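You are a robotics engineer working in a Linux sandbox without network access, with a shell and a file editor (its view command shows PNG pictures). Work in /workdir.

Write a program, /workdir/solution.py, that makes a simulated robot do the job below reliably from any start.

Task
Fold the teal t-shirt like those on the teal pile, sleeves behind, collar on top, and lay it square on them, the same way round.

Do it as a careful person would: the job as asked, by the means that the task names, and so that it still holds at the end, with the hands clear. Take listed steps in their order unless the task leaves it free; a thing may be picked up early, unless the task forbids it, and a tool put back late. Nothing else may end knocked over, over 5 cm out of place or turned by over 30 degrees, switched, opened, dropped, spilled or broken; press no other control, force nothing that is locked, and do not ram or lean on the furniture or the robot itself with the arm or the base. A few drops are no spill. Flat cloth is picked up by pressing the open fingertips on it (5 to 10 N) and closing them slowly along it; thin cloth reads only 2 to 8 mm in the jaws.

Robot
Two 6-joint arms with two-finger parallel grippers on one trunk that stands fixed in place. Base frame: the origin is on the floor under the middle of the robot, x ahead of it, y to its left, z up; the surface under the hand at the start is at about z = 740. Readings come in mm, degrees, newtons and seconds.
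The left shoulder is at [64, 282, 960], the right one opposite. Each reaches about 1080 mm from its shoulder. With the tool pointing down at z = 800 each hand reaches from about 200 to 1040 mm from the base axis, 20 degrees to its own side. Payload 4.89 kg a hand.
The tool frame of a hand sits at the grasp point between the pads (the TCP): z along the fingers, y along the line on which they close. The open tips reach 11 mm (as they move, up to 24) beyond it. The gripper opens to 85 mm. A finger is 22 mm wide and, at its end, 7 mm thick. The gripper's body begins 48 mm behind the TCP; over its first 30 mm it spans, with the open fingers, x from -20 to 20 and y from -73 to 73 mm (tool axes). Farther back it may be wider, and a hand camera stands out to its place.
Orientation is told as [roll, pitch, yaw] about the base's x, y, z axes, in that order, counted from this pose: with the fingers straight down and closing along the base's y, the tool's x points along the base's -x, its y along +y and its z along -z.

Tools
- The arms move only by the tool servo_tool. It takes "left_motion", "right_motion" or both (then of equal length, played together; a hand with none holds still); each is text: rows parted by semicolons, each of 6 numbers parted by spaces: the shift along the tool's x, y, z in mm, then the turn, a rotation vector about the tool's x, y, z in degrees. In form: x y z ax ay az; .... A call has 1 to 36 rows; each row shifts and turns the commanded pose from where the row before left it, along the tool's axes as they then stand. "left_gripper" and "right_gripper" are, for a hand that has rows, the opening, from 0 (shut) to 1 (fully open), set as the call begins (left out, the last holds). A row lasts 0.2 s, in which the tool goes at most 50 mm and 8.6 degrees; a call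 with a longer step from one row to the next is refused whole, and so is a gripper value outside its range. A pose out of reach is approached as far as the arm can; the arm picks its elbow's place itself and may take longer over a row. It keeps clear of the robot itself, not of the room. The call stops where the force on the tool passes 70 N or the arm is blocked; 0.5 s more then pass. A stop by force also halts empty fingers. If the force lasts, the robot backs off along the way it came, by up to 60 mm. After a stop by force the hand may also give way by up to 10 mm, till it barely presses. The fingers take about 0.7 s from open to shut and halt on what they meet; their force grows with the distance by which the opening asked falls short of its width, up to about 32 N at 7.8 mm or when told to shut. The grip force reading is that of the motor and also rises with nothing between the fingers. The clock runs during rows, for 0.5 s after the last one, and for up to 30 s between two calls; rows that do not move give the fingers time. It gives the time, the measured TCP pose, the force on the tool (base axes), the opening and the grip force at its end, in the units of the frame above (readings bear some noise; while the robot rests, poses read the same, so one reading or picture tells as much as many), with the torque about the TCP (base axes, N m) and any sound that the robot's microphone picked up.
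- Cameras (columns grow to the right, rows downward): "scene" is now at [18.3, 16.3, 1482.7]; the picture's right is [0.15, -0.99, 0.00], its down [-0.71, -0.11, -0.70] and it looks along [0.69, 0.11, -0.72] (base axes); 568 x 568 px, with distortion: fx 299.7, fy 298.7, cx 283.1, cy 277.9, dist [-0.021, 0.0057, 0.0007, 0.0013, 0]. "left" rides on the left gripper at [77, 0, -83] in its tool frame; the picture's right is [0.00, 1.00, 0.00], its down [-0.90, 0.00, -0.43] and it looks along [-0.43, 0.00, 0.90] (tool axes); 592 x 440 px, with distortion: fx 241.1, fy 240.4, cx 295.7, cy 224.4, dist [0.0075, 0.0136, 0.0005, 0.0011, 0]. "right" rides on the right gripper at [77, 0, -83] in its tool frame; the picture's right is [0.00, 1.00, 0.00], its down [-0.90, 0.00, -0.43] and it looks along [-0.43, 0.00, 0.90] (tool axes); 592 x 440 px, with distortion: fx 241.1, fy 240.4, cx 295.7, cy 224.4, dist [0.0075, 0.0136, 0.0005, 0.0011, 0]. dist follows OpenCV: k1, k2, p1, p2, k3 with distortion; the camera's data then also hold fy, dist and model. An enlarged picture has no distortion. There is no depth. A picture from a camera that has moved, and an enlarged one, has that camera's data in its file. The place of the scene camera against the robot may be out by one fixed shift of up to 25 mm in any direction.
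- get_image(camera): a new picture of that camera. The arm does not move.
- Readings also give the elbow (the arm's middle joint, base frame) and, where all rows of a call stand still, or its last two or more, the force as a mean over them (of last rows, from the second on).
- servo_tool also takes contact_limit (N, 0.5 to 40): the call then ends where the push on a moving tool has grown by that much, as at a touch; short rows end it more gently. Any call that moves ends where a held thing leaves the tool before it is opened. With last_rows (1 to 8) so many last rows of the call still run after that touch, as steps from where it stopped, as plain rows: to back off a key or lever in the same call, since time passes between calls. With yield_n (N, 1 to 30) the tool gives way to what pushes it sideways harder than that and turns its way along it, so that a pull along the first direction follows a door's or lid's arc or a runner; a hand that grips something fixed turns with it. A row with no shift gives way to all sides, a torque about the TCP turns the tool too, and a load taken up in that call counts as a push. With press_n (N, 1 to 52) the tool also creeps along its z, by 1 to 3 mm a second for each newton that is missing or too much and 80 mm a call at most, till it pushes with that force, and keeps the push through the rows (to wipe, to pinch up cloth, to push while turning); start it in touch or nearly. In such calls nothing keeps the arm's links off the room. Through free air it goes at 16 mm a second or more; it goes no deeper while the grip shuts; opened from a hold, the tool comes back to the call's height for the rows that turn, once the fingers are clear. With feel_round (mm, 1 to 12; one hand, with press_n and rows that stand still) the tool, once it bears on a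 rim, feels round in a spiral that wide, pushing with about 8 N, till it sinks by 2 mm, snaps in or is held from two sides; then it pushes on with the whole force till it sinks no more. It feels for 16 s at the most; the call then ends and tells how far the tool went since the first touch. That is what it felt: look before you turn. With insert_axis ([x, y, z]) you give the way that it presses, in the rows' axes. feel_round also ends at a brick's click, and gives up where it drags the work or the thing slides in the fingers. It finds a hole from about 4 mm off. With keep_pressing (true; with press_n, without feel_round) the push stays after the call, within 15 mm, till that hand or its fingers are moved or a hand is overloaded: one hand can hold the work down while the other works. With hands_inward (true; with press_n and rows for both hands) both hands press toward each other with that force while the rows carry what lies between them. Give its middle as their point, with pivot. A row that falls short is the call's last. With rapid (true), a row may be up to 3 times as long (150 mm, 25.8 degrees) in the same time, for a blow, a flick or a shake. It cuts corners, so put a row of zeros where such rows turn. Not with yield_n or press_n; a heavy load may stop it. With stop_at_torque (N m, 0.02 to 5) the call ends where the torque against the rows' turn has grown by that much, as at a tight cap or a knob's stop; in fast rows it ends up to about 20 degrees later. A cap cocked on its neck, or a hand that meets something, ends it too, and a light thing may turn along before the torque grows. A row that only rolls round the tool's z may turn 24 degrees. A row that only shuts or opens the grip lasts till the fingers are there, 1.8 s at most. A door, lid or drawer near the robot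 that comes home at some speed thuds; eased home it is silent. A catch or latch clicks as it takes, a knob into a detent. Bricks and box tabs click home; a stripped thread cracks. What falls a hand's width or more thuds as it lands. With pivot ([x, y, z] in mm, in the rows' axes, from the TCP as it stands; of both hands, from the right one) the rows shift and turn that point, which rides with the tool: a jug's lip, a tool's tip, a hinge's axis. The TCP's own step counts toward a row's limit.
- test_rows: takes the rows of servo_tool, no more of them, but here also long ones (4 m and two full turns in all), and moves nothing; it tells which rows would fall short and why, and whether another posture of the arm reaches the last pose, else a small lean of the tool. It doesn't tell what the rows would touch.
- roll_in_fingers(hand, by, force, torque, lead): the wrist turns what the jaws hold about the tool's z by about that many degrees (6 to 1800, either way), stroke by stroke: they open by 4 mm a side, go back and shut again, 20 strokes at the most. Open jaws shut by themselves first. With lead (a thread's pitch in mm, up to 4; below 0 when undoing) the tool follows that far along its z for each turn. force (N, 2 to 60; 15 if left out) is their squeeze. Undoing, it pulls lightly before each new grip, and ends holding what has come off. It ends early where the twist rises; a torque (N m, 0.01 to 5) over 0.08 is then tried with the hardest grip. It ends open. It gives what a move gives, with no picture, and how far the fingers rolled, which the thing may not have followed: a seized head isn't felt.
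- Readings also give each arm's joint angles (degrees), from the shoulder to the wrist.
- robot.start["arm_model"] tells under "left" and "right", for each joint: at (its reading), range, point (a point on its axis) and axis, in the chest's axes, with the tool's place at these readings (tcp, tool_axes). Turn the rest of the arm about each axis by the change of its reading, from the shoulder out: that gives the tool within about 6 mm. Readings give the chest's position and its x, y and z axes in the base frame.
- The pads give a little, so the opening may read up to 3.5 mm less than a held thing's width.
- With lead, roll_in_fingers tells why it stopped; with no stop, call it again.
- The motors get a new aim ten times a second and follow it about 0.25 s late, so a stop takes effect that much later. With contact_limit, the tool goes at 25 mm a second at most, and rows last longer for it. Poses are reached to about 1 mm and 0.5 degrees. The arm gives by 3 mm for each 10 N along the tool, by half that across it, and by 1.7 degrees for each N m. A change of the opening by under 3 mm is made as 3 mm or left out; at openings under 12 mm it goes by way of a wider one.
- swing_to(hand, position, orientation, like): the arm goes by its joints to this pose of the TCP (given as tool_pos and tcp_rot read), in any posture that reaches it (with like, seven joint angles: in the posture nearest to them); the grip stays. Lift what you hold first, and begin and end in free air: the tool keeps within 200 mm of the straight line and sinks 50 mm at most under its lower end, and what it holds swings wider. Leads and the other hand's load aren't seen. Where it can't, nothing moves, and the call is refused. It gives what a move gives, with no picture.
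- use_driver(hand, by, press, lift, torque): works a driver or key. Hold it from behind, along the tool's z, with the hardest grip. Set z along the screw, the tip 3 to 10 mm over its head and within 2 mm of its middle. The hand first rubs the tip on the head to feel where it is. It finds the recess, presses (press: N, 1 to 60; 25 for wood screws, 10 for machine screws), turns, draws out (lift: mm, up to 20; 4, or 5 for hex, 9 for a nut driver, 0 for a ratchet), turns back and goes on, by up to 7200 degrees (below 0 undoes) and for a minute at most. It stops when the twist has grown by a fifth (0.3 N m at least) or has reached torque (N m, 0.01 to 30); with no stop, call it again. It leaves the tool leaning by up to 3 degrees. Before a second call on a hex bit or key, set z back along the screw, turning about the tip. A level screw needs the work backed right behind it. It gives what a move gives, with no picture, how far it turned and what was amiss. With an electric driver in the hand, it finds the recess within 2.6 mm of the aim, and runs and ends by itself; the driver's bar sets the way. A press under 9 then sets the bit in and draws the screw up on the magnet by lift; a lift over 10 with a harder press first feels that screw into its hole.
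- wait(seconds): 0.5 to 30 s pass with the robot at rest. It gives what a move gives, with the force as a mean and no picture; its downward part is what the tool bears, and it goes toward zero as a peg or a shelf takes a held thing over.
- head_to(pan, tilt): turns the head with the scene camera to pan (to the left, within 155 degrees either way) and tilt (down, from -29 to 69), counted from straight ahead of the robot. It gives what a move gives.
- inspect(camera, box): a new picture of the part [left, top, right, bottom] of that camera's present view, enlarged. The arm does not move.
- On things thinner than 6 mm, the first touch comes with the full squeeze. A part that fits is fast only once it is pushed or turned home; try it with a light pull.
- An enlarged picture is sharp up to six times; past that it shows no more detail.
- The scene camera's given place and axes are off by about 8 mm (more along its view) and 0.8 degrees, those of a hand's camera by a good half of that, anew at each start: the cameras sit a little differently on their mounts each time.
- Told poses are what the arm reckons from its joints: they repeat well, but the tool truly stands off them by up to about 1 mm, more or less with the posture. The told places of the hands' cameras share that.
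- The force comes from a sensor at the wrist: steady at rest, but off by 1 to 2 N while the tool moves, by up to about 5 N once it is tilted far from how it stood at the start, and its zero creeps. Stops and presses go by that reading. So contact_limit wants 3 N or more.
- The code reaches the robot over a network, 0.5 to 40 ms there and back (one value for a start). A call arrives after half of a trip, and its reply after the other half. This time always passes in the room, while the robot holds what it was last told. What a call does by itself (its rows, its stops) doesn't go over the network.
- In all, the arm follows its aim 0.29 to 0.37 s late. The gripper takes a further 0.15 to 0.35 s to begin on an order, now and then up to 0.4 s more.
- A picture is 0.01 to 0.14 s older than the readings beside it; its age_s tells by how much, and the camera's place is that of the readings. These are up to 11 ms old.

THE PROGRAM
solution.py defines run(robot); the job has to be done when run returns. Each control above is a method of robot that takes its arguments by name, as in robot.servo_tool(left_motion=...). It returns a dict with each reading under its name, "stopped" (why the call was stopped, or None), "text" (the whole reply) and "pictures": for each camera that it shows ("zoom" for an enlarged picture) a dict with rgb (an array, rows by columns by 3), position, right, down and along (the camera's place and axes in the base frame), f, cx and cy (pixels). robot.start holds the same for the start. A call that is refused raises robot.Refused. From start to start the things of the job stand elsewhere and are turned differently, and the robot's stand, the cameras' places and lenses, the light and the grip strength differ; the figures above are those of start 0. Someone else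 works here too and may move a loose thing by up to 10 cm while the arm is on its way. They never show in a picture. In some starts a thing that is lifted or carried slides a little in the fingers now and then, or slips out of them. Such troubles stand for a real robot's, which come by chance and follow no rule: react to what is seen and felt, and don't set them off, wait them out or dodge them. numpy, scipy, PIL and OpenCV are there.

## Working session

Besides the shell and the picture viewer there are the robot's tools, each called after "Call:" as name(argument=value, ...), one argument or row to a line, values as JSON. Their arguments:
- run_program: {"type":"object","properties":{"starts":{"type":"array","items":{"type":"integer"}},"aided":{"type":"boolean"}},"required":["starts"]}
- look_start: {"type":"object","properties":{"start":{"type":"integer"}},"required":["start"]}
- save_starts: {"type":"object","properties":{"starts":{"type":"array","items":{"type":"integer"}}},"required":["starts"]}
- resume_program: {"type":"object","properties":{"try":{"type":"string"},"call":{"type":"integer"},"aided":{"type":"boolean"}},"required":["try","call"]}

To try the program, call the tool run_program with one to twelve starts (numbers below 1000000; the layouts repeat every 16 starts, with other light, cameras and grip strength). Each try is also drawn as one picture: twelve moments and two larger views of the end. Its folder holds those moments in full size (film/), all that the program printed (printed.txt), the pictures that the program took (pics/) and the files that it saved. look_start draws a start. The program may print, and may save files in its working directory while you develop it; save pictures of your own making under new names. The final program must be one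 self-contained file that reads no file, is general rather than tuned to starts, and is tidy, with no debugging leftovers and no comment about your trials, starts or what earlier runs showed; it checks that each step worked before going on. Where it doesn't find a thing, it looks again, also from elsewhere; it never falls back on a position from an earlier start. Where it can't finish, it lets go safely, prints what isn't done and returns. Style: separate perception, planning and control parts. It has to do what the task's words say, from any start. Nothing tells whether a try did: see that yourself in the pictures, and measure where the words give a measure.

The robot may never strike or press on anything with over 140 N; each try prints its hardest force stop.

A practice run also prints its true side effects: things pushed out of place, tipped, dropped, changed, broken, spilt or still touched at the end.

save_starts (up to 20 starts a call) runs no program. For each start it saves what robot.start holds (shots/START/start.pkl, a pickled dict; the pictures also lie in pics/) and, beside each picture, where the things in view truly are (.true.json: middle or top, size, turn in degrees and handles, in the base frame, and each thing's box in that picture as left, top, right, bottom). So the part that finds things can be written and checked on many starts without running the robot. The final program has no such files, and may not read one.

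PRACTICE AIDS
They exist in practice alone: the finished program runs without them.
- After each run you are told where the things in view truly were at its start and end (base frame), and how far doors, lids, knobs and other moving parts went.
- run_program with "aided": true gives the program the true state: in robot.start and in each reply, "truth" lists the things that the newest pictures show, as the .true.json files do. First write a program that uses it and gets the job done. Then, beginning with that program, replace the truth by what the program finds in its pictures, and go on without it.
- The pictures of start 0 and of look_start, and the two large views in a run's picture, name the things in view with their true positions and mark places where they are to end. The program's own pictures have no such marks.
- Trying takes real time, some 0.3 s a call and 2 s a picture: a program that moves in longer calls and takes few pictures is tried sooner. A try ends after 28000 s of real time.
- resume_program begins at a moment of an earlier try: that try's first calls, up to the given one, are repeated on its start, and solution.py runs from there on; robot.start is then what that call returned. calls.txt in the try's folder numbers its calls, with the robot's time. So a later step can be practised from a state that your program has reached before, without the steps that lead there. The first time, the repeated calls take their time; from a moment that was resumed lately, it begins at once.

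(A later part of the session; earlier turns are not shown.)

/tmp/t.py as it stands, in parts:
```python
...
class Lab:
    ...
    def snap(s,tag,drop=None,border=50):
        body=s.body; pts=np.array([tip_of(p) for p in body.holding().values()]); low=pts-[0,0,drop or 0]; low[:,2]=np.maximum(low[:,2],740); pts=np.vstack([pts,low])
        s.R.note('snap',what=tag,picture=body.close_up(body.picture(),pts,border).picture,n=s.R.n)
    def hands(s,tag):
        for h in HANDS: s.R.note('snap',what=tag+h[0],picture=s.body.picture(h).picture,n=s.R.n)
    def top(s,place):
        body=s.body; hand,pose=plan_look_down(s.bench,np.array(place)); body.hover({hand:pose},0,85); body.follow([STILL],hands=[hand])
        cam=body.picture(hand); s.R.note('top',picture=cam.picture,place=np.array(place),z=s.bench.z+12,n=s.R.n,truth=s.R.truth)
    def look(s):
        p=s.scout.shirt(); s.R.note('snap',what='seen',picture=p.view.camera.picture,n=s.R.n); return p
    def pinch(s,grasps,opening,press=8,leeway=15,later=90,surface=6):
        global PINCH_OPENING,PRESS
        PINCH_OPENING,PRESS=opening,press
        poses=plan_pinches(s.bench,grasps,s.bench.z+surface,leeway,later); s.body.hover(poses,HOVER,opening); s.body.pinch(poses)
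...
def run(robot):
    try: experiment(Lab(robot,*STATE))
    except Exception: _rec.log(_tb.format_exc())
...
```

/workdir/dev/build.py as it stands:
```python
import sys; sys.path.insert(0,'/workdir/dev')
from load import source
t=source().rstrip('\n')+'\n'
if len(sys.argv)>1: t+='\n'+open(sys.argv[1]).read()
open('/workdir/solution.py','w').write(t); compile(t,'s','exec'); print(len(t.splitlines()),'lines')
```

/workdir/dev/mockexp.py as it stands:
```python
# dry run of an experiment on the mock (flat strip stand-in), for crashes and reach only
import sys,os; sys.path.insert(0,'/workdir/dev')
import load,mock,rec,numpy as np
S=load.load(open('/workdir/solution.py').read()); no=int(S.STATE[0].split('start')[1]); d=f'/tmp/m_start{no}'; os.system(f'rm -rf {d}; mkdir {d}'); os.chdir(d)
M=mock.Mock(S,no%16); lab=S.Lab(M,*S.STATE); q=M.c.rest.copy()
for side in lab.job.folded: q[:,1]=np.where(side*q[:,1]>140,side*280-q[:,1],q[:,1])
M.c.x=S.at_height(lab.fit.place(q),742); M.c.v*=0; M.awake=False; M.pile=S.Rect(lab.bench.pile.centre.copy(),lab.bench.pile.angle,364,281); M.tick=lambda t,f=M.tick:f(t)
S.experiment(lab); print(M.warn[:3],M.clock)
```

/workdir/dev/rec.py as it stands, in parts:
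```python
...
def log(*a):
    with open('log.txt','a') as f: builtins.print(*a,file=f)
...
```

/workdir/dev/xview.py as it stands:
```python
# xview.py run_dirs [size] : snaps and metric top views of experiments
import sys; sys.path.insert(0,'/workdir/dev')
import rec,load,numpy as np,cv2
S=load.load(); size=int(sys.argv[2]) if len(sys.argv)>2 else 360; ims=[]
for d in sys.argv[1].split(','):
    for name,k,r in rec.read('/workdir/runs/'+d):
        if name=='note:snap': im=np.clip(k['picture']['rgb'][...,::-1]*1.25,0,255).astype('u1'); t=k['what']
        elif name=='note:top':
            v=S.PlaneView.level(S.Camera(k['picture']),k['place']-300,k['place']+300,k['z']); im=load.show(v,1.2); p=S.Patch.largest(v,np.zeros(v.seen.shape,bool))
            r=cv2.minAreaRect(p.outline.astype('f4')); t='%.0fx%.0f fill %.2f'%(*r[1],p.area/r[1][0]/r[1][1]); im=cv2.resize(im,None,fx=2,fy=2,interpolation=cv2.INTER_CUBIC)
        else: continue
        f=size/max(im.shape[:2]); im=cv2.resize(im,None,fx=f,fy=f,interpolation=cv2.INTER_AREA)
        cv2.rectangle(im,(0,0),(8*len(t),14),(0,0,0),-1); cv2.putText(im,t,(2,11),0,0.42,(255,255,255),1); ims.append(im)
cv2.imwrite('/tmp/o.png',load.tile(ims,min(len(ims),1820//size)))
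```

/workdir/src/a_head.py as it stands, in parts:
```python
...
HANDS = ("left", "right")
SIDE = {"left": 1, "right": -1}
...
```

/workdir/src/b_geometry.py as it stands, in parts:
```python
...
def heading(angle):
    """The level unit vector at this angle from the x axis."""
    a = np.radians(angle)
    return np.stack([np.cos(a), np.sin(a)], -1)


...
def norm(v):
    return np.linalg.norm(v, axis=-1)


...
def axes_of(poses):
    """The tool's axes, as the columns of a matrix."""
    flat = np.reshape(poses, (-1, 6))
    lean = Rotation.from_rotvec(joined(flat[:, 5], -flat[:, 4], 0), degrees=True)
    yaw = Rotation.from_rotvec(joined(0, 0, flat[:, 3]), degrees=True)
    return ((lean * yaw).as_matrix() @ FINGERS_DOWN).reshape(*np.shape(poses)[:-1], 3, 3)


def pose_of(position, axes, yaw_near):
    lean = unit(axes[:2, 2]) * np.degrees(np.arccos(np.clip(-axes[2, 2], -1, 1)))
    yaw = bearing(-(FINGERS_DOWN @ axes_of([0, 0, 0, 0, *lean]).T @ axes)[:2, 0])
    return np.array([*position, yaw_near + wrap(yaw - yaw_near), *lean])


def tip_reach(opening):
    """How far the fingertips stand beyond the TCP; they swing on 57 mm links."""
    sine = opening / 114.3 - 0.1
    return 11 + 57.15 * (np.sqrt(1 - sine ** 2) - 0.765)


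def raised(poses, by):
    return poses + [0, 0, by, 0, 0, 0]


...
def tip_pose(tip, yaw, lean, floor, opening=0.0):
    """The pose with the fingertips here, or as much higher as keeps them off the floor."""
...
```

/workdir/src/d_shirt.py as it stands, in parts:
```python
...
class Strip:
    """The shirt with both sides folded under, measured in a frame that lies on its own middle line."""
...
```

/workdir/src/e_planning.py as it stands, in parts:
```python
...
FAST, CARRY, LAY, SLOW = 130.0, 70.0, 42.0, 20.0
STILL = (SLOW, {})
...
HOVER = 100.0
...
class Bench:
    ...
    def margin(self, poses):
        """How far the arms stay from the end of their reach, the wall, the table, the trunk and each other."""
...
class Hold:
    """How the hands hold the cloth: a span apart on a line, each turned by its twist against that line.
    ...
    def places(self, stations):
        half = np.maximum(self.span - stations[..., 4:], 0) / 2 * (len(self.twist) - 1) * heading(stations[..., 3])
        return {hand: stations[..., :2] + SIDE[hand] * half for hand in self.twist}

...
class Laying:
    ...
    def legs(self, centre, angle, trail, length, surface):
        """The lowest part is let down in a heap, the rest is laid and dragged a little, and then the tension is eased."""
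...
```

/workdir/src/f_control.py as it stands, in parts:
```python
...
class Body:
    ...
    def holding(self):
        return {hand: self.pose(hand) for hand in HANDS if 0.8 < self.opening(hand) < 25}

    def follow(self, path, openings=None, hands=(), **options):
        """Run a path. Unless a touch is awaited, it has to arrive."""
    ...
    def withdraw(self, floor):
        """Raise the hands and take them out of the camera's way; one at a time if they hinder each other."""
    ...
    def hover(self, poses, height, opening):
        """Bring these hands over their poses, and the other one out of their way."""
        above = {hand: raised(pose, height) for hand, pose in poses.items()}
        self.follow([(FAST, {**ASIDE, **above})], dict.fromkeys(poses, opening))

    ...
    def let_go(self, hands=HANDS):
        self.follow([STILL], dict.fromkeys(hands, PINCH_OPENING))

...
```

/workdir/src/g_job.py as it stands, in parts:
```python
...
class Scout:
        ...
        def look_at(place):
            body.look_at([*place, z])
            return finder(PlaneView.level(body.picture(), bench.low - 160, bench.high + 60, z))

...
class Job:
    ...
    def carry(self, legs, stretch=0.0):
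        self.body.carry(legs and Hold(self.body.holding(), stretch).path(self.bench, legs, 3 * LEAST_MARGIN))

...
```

View /tmp/o.png

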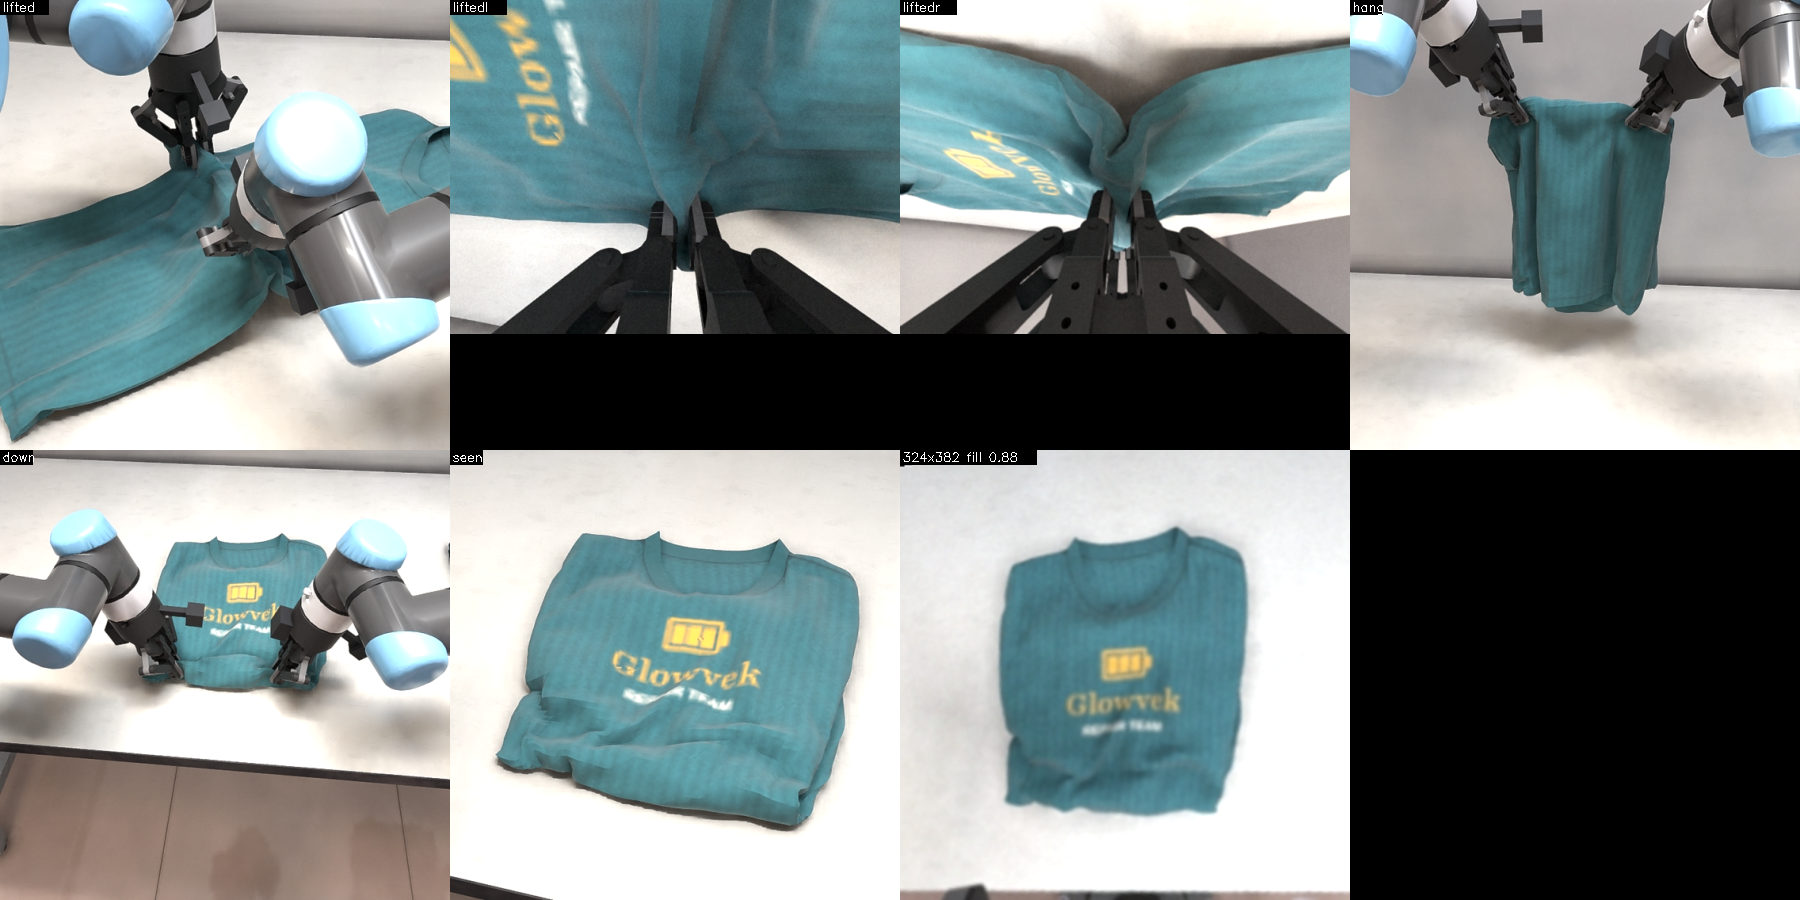

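```bash
cd /workdir; cat >> dev/exp.py <<'EOF'
class Rigid:
    """hands keep their attitude to the cloth; station = [x,y,z,angle,slack,pitch]; pitch>0: tips point to the left normal... of -line"""
    def __init__(s,lab):
        s.lab=lab; s.p0=lab.body.holding(); s.hold=Hold(s.p0); s.at=np.append(s.hold.station,0); s.a0=s.at[3]; s.yaw={h:p[3] for h,p in s.p0.items()}
    def poses(s,st):
        out={}
        for h,place in s.hold.places(st[:5]).items():
            R=Rotation.from_rotvec([0,0,st[3]-s.a0],degrees=True)*Rotation.from_rotvec(-st[5]*np.append(heading(s.a0),0),degrees=True)
            ax=R.as_matrix()@axes_of(s.p0[h]); out[h]=pose_of(np.append(place,st[2])-tip_reach(0)*ax[:,2],ax,s.yaw[h]+st[3]-s.a0)
        return out
    def path(s,legs,ease=True):
        path=[]; at=s.at
        for step,end in legs:
            end=np.array(end,float); ch=end-at; ext=norm(ch[:3])+np.radians(abs(ch[3]))*s.hold.span/2+abs(ch[4])/2+abs(ch[5])*3
            u=np.linspace(0,1,int(ext/step)+2)[1:]
            if ease: u=u-np.sin(2*np.pi*u)/(4*np.pi)
            path+=[(1.7*step,s.poses(at+v*ch)) for v in u]; at=end
        return path
    def go(s,legs,ease=True):
        path=s.path(legs,ease); _rec.log('margin %.0f'%min(s.lab.bench.margin(p) for _,p in path)); s.lab.body.carry(path); s.at=np.array(legs[-1][1],float)
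    def release(s,opening=25,back=45):
        body=s.lab.body; p=body.holding(); body.follow([STILL],dict.fromkeys(HANDS,opening))
        body.follow([(SLOW,{h:q+[*(-back*axes_of(q)[:,2]),0,0,0] for h,q in p.items()})])
def lean_pinch(lab,frame,x,y,opening,leans,press=8,closing=0):
    global PINCH_OPENING,PRESS
    PINCH_OPENING,PRESS=opening,press; poses={}
    for h,lean in zip(HANDS,leans):
        z=lab.bench.z+6; line=frame.angle+90
        poses[h]=tip_pose(np.append(frame.place([x,SIDE[h]*y]),z),line+closing,-SIDE[h]*lean*heading(line),z,opening)
    _rec.log('pinch margin %.0f'%lab.bench.margin(poses))
    lab.body.hover(poses,HOVER,opening); lab.body.pinch(poses)
EOF
cat > /tmp/e2.py <<'EOF'
STATE=('010_start39',128)
def crease(lab,y,opening,leans,pitch=45,drag=25):
    body,bench=lab.body,lab.bench; st=Strip(lab.fit); z=bench.z
    body.look_at([700,50,900])
    lean_pinch(lab,st.frame,-374,y,opening,leans)
    g=Rigid(lab); s=g.at; c=heading(st.frame.angle)
    g.go([(LAY,[*(s[:2]+100*c),z+400,s[3]+15,-3,0]),(LAY,[790,60,z+420,90,-3,15])]); body.follow([STILL],hands=HANDS); lab.snap('hang',380)
    x0=790-345-drag
    g.go([(SLOW,[790,60,z+365,90,-3,15]),(28,[x0+30,60,z+20,90,0,pitch])]); lab.snap('down',0,90)
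    g.release(); body.withdraw(z); p=lab.look(); lab.top(p.centre)
def experiment(lab): crease(lab,64,60,(20,25))
EOF
cat dev/exp.py /tmp/e2.py > /tmp/t.py; python3 dev/build.py /tmp/t.py; OMP_NUM_THREADS=1 python3 dev/mockexp.py; cut -c1-150 /tmp/m_start39/log.txt | grep "servo\|margin"
```

```text
1867 lines
['t=8 margin -30 [[802, 166, 1119, 45, -14, -14], [700, 62, 1118, 45, 18, 18]]', 't=8 margin -30 [[805, 162, 1143, 46, -14, -14], [704, 56, 1143, 46, 17, 18]]', 't=9 margin -40 [[806, 158, 1162, 47, -14, -15], [707, 52, 1162, 47, 17, 18]]'] 24.29999999999957
pinch margin 18
#2 servo 0/0 t=2.9  |L[764,228,867][0,20,32] F[0,0,0] w60.0 g0 |R[643,152,868][0,-25,32] F[0,0,0] w60.0 g0
#3 servo 0/0 t=4.2  |L[764,228,767][0,20,32] F[0,0,7] w60.0 g0 |R[643,152,768][0,-25,32] F[0,0,7] w60.0 g0
#4 servo 0/1 t=6.5  |L[764,228,767][0,20,32] F[0,0,7] w4.0 g0 |R[643,152,768][0,-25,32] F[0,0,7] w4.0 g0
margin -40
#5 servo 1/2 t=10.4  |L[784,132,1182][-16,19,85] F[0,0,0] w4.0 g0 |R[784,-14,1181][-16,-24,97] F[0,0,0] w4.0 g0
#6 servo 0/2 t=11.1  |L[784,132,1182][-16,19,85] F[0,0,0] w4.0 g0 |R[784,-14,1181][-16,-24,97] F[0,0,0] w4.0 g0
margin 18
#9 servo 1/4 t=16.4  |L[434,130,776][-47,14,76] F[0,0,0] w4.0 g0 |R[435,-12,775][-48,-17,108] F[0,0,0] w4.0 g0
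#12 servo 0/4 t=17.1  |L[434,130,776][-47,14,76] F[0,0,0] w25.0 g0 |R[435,-12,775][-48,-17,108] F[0,0,0] w25.0 g0
#13 servo 0/4 t=18.2  |L[404,146,806][-47,14,76] F[0,0,0] w25.0 g0 |R[406,-31,804][-48,-17,108] F[0,0,0] w25.0 g0
#14 servo 0/4 t=20.3  |L[500,350,1180][0,0,0] F[0,0,0] w25.0 g0 |R[500,-350,1180][0,0,0] F[0,0,0] w25.0 g0
#18 servo 0/4 t=23.6  |L[552,65,1220][0,13,-170] F[0,0,0] w85.0 g0 |R[380,-560,1150][0,0,0] F[0,0,0] w25.0 g0
#19 servo 0/4 t=24.3  |L[552,65,1220][0,13,-170] F[0,0,0] w85.0 g0
```

```bash
cd /workdir; sed -i 's/(LAY,\[\*(s\[:2\]+100\*c),z+400,s\[3\]+15,-3,0\])/(LAY,[*(s[:2]+60*c),z+200,s[3]+10,-3,0]),(LAY,[*(s[:2]+100*c),z+400,80,-3,10])/' /tmp/e2.py; cat dev/exp.py /tmp/e2.py > /tmp/t.py; python3 dev/build.py /tmp/t.py; OMP_NUM_THREADS=1 python3 dev/mockexp.py; grep margin /tmp/m_start39/log.txt
```

```text
1867 lines
[] 24.099999999999575
pinch margin 18
margin 19
margin 18
```

Call:
resume_program(
  try="010_start39",
  call=128,
  aided=true,
)

```text
start 39: the program ran to its end; ended at 222 s after 21 calls; force stops 0; side effects: none; picture: runs/014_start39/film.png
truly, at the start (base frame, mm): teal t-shirt middle [690.0, 13.0, 781.0], its own corners (two of the hem, then the upper outer ends) [[550.0, 43.0, 742.0], [688.0, 31.0, 741.0], [612.0, -72.0, 743.0], [613.0, 84.0, 741.0]], the middle of its top edge [830.0, 18.0, 749.0], 13% lying open; folded teal t-shirt middle [721.0, -487.0, 769.0], turned -92.0 degrees; folded teal t-shirt middle [726.0, -486.0, 749.0], turned -94.0 degrees
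truly, at the end (base frame, mm): teal t-shirt middle [590.0, 46.0, 757.0], its own corners (two of the hem, then the upper outer ends) [[692.0, 130.0, 742.0], [713.0, -31.0, 742.0], [711.0, 46.0, 741.0], [650.0, 102.0, 761.0]], the middle of its top edge [789.0, 55.0, 746.0], 31% lying open
```

```bash
cd /workdir; d=$(ls runs | tail -1); grep -v "get_i\|inspe" runs/$d/log.txt | cut -c1-190 | head -12; python3 dev/xview.py $d 400
```

```text
#1 head_ 1/2 t=183.6
pinch margin 18
#2 servo 2/4 t=186.2  |L[763,226,866][0,20,32] F[-0.9,0.0,-0.5] w60.5 g0 |R[644,151,868][0,-25,32] F[-0.5,-0.2,-0.3] w60.5 g0
#3 servo 13/16 t=188.7  |L[764,229,767][0,20,32] F[-0.9,-0.2,0.6] w60.5 g0 |R[643,153,769][0,-25,32] F[-1.4,0.8,4.1] w60.5 g1
#4 servo 17/34 t=190.9 press_n |L[763,227,763][0,20,32] F[-0.6,0.4,5.7] w60.7 g2 |R[644,153,768][0,-25,32] F[-2.0,-0.3,6.7] w60.7 g2
#5 servo 56/90 t=196.5  |L[763,228,768][0,19,32] F[-1.3,1.2,16.5] w7.7 g14 |R[644,153,772][0,-26,32] F[-1.1,0.2,11.8] w8.4 g10
margin 16
#6 servo 51/141 t=201.3  |L[787,132,1174][-16,19,85] F[-0.5,-0.1,-1.4] w6.8 g12 |R[786,-10,1174][-16,-24,97] F[-1.1,-0.3,-0.2] w7.3 g7
#7 servo 13/154 t=203.0  |L[787,131,1173][-16,19,85] F[-0.4,0.1,-1.6] w6.4 g12 |R[786,-10,1174][-16,-24,97] F[-1.3,-0.3,-0.2] w7.3 g7
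margin 16
#10 servo 60/219 t=209.5  |L[433,131,777][-47,13,76] F[0.1,-0.4,-1.5] w6.4 g11 |R[436,-11,774][-48,-18,109] F[-2.0,0.0,1.9] w7.3 g7
#13 servo 11/234 t=210.8  |L[433,131,777][-47,13,76] F[0.2,-0.0,-1.4] w25.3 g0 |R[436,-11,775][-48,-18,109] F[-2.2,0.1,1.6] w25.3 g0
```

View /tmp/o.png

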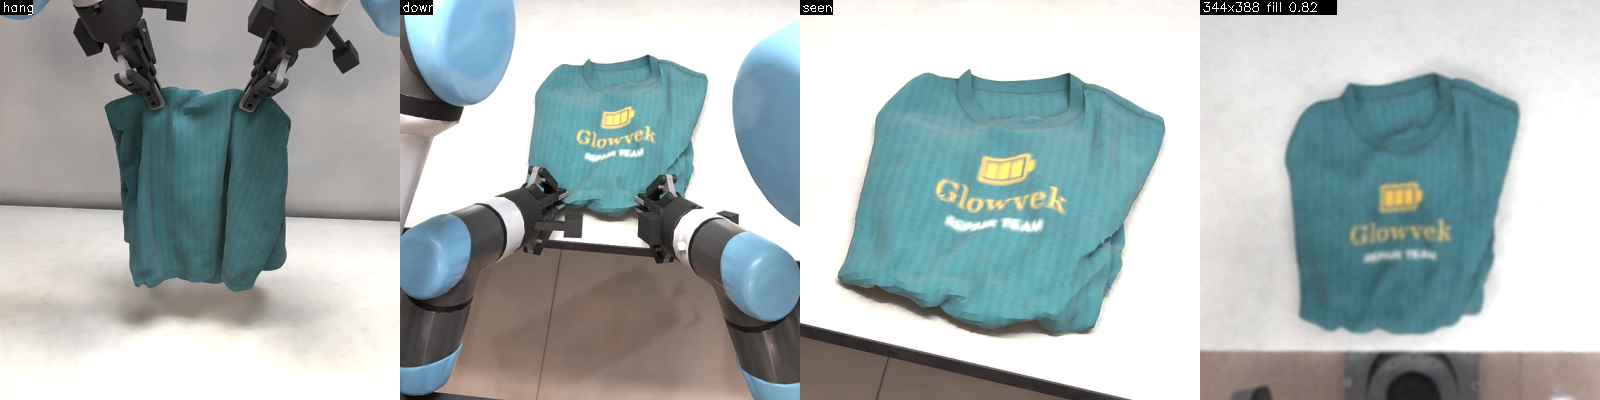

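```bash
cd /workdir
cat > /tmp/e3.py <<'EOF'
STATE=('010_start39',128)
def sfold(lab,x,y,opening,closing=0):
    body,bench=lab.body,lab.bench; st=Strip(lab.fit); z=bench.z
    body.look_at([700,50,1000])
    global PINCH_OPENING,PRESS
    lab.pinch({h:(st.frame.place([x,SIDE[h]*y]),st.frame.angle+closing) for h in HANDS},opening,8)
    body.follow([(LAY,{h:raised(p,60) for h,p in body.holding().items()})]); lab.snap('lifted',60); lab.hands('lifted')
    hold=Hold(body.holding()); s=hold.station; c=heading(st.frame.angle); L=690+x; X=800.; Y=60.
    lab.go([(CARRY,np.array([*(s[:2]-200*c),z+380,s[3]+25,-3])),(CARRY,np.array([X-60,Y,z+L+40,90,-3]))]); body.follow([STILL]*2,hands=HANDS); lab.snap('hang',L)
    lab.go([(SLOW*1.5,np.array([X-65,Y,z+L-5,90,0])),(LAY*0.8,np.array([X-65-325,Y,z+L-315,90,0]))]); lab.snap('half',L-315,100)
    lab.go([(LAY*0.8,np.array([X+x,Y,z+22,90,0]))]); lab.snap('down',0,120)
    PINCH_OPENING=30
    body.let_go(); body.withdraw(z); p=lab.look(); lab.top(p.centre)
def experiment(lab): sfold(lab,-68,103,60)
EOF
cat dev/exp.py /tmp/e3.py > /tmp/t.py; python3 dev/build.py /tmp/t.py; OMP_NUM_THREADS=1 python3 dev/mockexp.py; cut -c1-150 /tmp/m_start39/log.txt | grep "servo\|margin"
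```

```text
1870 lines
[] 24.599999999999564
#2 servo 0/0 t=2.7  |L[945,-17,868][0,-32,17] F[0,0,0] w60.0 g0 |R[771,-129,868][0,-32,32] F[0,0,0] w60.0 g0
#3 servo 0/0 t=4.2  |L[945,-17,768][0,-32,17] F[0,0,7] w60.0 g0 |R[771,-129,768][0,-32,32] F[0,0,7] w60.0 g0
#4 servo 0/1 t=6.5  |L[945,-17,768][0,-32,17] F[0,0,7] w4.0 g0 |R[771,-129,768][0,-32,32] F[0,0,7] w4.0 g0
#5 servo 0/1 t=7.4  |L[945,-17,828][0,-32,17] F[0,0,0] w4.0 g0 |R[771,-129,828][0,-32,32] F[0,0,0] w4.0 g0
#10 servo 1/2 t=10.3  |L[727,171,1421][-38,8,72] F[0,0,0] w4.0 g0 |R[725,-54,1418][-42,-23,99] F[0,0,0] w4.0 g0
#11 servo 0/2 t=11.2  |L[727,171,1421][-38,8,72] F[0,0,0] w4.0 g0 |R[725,-54,1418][-42,-23,99] F[0,0,0] w4.0 g0
#14 servo 1/3 t=14.9  |L[410,169,1070][-3,11,75] F[0,0,0] w4.0 g0 |R[410,-49,1070][0,-12,90] F[0,0,0] w4.0 g0
#17 servo 1/4 t=18.0  |L[732,169,785][-3,11,75] F[0,0,0] w4.0 g0 |R[732,-49,785][0,-12,90] F[0,0,0] w4.0 g0
#20 servo 0/5 t=18.7  |L[732,169,785][-3,11,75] F[0,0,0] w30.0 g0 |R[732,-49,785][0,-12,90] F[0,0,0] w30.0 g0
#21 servo 0/5 t=20.6  |L[500,350,1180][0,0,0] F[0,0,0] w30.0 g0 |R[500,-350,1180][0,0,0] F[0,0,0] w30.0 g0
#25 servo 0/5 t=23.9  |L[548,44,1220][0,13,-172] F[0,0,0] w85.0 g0 |R[380,-560,1150][0,0,0] F[0,0,0] w30.0 g0
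#26 servo 0/5 t=24.6  |L[548,44,1220][0,13,-172] F[0,0,0] w85.0 g0
```

```bash
cd /workdir; ls; ls runs | tail -8; cat /tmp/e3.py; cat dev/exp.py
```

```text
dev
pics
runs
shots
solution.py
src
start0
010_start40
010_start41
010_start42
010_start46
011_start9
012_start10
013_start39
014_start39
STATE=('010_start39',128)
def sfold(lab,x,y,opening,closing=0):
    body,bench=lab.body,lab.bench; st=Strip(lab.fit); z=bench.z
    body.look_at([700,50,1000])
    global PINCH_OPENING,PRESS
    lab.pinch({h:(st.frame.place([x,SIDE[h]*y]),st.frame.angle+closing) for h in HANDS},opening,8)
    body.follow([(LAY,{h:raised(p,60) for h,p in body.holding().items()})]); lab.snap('lifted',60); lab.hands('lifted')
    hold=Hold(body.holding()); s=hold.station; c=heading(st.frame.angle); L=690+x; X=800.; Y=60.
    lab.go([(CARRY,np.array([*(s[:2]-200*c),z+380,s[3]+25,-3])),(CARRY,np.array([X-60,Y,z+L+40,90,-3]))]); body.follow([STILL]*2,hands=HANDS); lab.snap('hang',L)
    lab.go([(SLOW*1.5,np.array([X-65,Y,z+L-5,90,0])),(LAY*0.8,np.array([X-65-325,Y,z+L-315,90,0]))]); lab.snap('half',L-315,100)
    lab.go([(LAY*0.8,np.array([X+x,Y,z+22,90,0]))]); lab.snap('down',0,120)
    PINCH_OPENING=30
    body.let_go(); body.withdraw(z); p=lab.look(); lab.top(p.centre)
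def experiment(lab): sfold(lab,-68,103,60)

import sys as _sys; _sys.path.insert(0,'/workdir/dev')
import rec as _rec, traceback as _tb
class Lab:
    """state of an earlier try, for resumed experiments"""
    def __init__(s,robot,run,call):
        old=_rec.read('/workdir/runs/'+run); st=dict(old[0][2]); st.update({k:v for k,v in robot.start.items() if k not in('pictures','arm_model')})
        s.R=R=_rec.Rec(robot); R.start=st; s.job=job=Job(R); s.body=body=job.body; s.scout=job.scout
        k=[k for n,k,r in old if n=='note:seen' and k['n']>call][0]
        b=dict(k['bench']); b['pile']=Rect(**b['pile']); s.bench=job.scout.bench=Bench(body.arms,**b); body.mending=k['mending']
        m=np.unpackbits(k['mask'])[:np.prod(k['shape'])].reshape(k['shape'])>0
        s.patch=Patch(PlaneView.level(Camera(k['picture'],k['mending']),k['low'],k['low']+2*np.array(k['shape'])-1,s.bench.z+3),m)
        job.folded=k['folded']; job.moves=list(k['moves']); s.fit=ShirtFit(s.patch,k['folded'],s.bench.pile.width)
    def snap(s,tag,drop=None,border=50):
        body=s.body; pts=np.array([tip_of(p) for p in body.holding().values()]); low=pts-[0,0,drop or 0]; low[:,2]=np.maximum(low[:,2],740); pts=np.vstack([pts,low])
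        s.R.note('snap',what=tag,picture=body.close_up(body.picture(),pts,border).picture,n=s.R.n)
    def hands(s,tag):
        for h in HANDS: s.R.note('snap',what=tag+h[0],picture=s.body.picture(h).picture,n=s.R.n)
    def top(s,place):
        body=s.body; hand,pose=plan_look_down(s.bench,np.array(place)); body.hover({hand:pose},0,85); body.follow([STILL],hands=[hand])
        cam=body.picture(hand); s.R.note('top',picture=cam.picture,place=np.array(place),z=s.bench.z+12,n=s.R.n,truth=s.R.truth)
    def look(s):
        p=s.scout.shirt(); s.R.note('snap',what='seen',picture=p.view.camera.picture,n=s.R.n); return p
    def pinch(s,grasps,opening,press=8,leeway=15,later=90,surface=6):
        global PINCH_OPENING,PRESS
        PINCH_OPENING,PRESS=opening,press
        poses=plan_pinches(s.bench,grasps,s.bench.z+surface,leeway,later); s.body.hover(poses,HOVER,opening); s.body.pinch(poses)
    def go(s,legs,stretch=0.0):
        s.body.carry(Hold(s.body.holding(),stretch).path(s.bench,legs,-40))
def run(robot):
    try: experiment(Lab(robot,*STATE))
    except Exception: _rec.log(_tb.format_exc())
class Rigid:
    """hands keep their attitude to the cloth; station = [x,y,z,angle,slack,pitch]; pitch>0: tips point to the left normal... of -line"""
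    def __init__(s,lab):
        s.lab=lab; s.p0=lab.body.holding(); s.hold=Hold(s.p0); s.at=np.append(s.hold.station,0); s.a0=s.at[3]; s.yaw={h:p[3] for h,p in s.p0.items()}
    def poses(s,st):
        out={}
        for h,place in s.hold.places(st[:5]).items():
            R=Rotation.from_rotvec([0,0,st[3]-s.a0],degrees=True)*Rotation.from_rotvec(-st[5]*np.append(heading(s.a0),0),degrees=True)
            ax=R.as_matrix()@axes_of(s.p0[h]); out[h]=pose_of(np.append(place,st[2])-tip_reach(0)*ax[:,2],ax,s.yaw[h]+st[3]-s.a0)
        return out
    def path(s,legs,ease=True):
        path=[]; at=s.at
        for step,end in legs:
            end=np.array(end,float); ch=end-at; ext=norm(ch[:3])+np.radians(abs(ch[3]))*s.hold.span/2+abs(ch[4])/2+abs(ch[5])*3
            u=np.linspace(0,1,int(ext/step)+2)[1:]
            if ease: u=u-np.sin(2*np.pi*u)/(4*np.pi)
            path+=[(1.7*step,s.poses(at+v*ch)) for v in u]; at=end
        return path
    def go(s,legs,ease=True):
        path=s.path(legs,ease); _rec.log('margin %.0f'%min(s.lab.bench.margin(p) for _,p in path)); s.lab.body.carry(path); s.at=np.array(legs[-1][1],float)
    def release(s,opening=25,back=45):
        body=s.lab.body; p=body.holding(); body.follow([STILL],dict.fromkeys(HANDS,opening))
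        body.follow([(SLOW,{h:q+[*(-back*axes_of(q)[:,2]),0,0,0] for h,q in p.items()})])
def lean_pinch(lab,frame,x,y,opening,leans,press=8,closing=0):
    global PINCH_OPENING,PRESS
    PINCH_OPENING,PRESS=opening,press; poses={}
    for h,lean in zip(HANDS,leans):
        z=lab.bench.z+6; line=frame.angle+90
        poses[h]=tip_pose(np.append(frame.place([x,SIDE[h]*y]),z),line+closing,-SIDE[h]*lean*heading(line),z,opening)
    _rec.log('pinch margin %.0f'%lab.bench.margin(poses))
    lab.body.hover(poses,HOVER,opening); lab.body.pinch(poses)
```

Call:
resume_program(
  try="010_start39",
  call=128,
  aided=true,
)

```text
start 39: the program ran to its end; ended at 215 s after 28 calls; force stops 0; side effects: none; picture: runs/015_start39/film.png
truly, at the start (base frame, mm): teal t-shirt middle [690.0, 13.0, 781.0], its own corners (two of the hem, then the upper outer ends) [[550.0, 43.0, 742.0], [688.0, 31.0, 741.0], [612.0, -72.0, 743.0], [613.0, 84.0, 741.0]], the middle of its top edge [830.0, 18.0, 749.0], 13% lying open; folded teal t-shirt middle [721.0, -487.0, 769.0], turned -92.0 degrees; folded teal t-shirt middle [726.0, -486.0, 749.0], turned -94.0 degrees
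truly, at the end (base frame, mm): teal t-shirt middle [610.0, 26.0, 755.0], its own corners (two of the hem, then the upper outer ends) [[758.0, 177.0, 742.0], [724.0, -108.0, 741.0], [561.0, 15.0, 745.0], [574.0, 110.0, 757.0]], the middle of its top edge [768.0, 43.0, 748.0], 30% lying open
```

```bash
cd /workdir; python3 dev/xview.py 015_start39 400; cat runs/015_start39/log.txt | tail -20
```

```text
#9 get_i 1/66 t=
#10 get_i 1/68 t=
#11 servo 32/100 t=197.5  |L[725,173,1420][-38,8,72] F[-0.2,-1.9,-2.1] w4.8 g21 |R[723,-55,1418][-42,-22,99] F[-2.4,1.2,-0.4] w6.4 g13
#12 servo 9/109 t=198.5  |L[724,173,1420][-38,8,72] F[-0.0,-1.8,-2.3] w4.8 g21 |R[722,-55,1418][-42,-23,99] F[-2.3,1.7,-0.3] w6.4 g14
#13 get_i 2/111 t=
#14 inspe 1/113 t=
#15 servo 58/171 t=202.4  |L[411,168,1069][-3,11,75] F[-0.1,-1.1,-0.3] w4.8 g21 |R[410,-51,1071][0,-11,91] F[0.1,0.9,-0.2] w5.9 g13
#16 get_i 2/173 t=
#17 inspe 2/175 t=
#18 servo 33/208 t=205.8  |L[732,169,786][-3,12,75] F[-1.7,-1.2,1.2] w4.8 g21 |R[732,-51,785][0,-11,91] F[-0.8,0.4,1.1] w6.4 g13
#19 get_i 2/210 t=
#20 inspe 2/212 t=
#21 servo 15/227 t=207.3  |L[732,169,786][-3,11,75] F[-0.9,-0.6,0.1] w29.9 g0 |R[732,-50,785][0,-11,91] F[-0.1,-0.0,0.7] w30.4 g0
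#22 servo 9/237 t=209.4  |L[498,350,1179][0,0,0] F[-0.4,0.0,0.1] w29.9 g0 |R[500,-350,1180][0,0,0] F[0.1,-0.4,0.0] w30.4 g0
#23 head_ 1/237 t=210.6
#24 get_i 1/239 t=
#25 inspe 1/240 t=
#26 servo 3/243 t=214.4  |L[571,27,1220][0,13,-173] F[-0.5,0.2,-0.2] w84.7 g0 |R[380,-559,1151][0,0,0] F[-0.2,-0.3,0.1] w30.4 g0
#27 servo 1/244 t=215.2  |L[571,27,1220][0,13,-173] F[-0.6,0.2,-0.2] w84.7 g0
#28 get_i 1/245 t=
```

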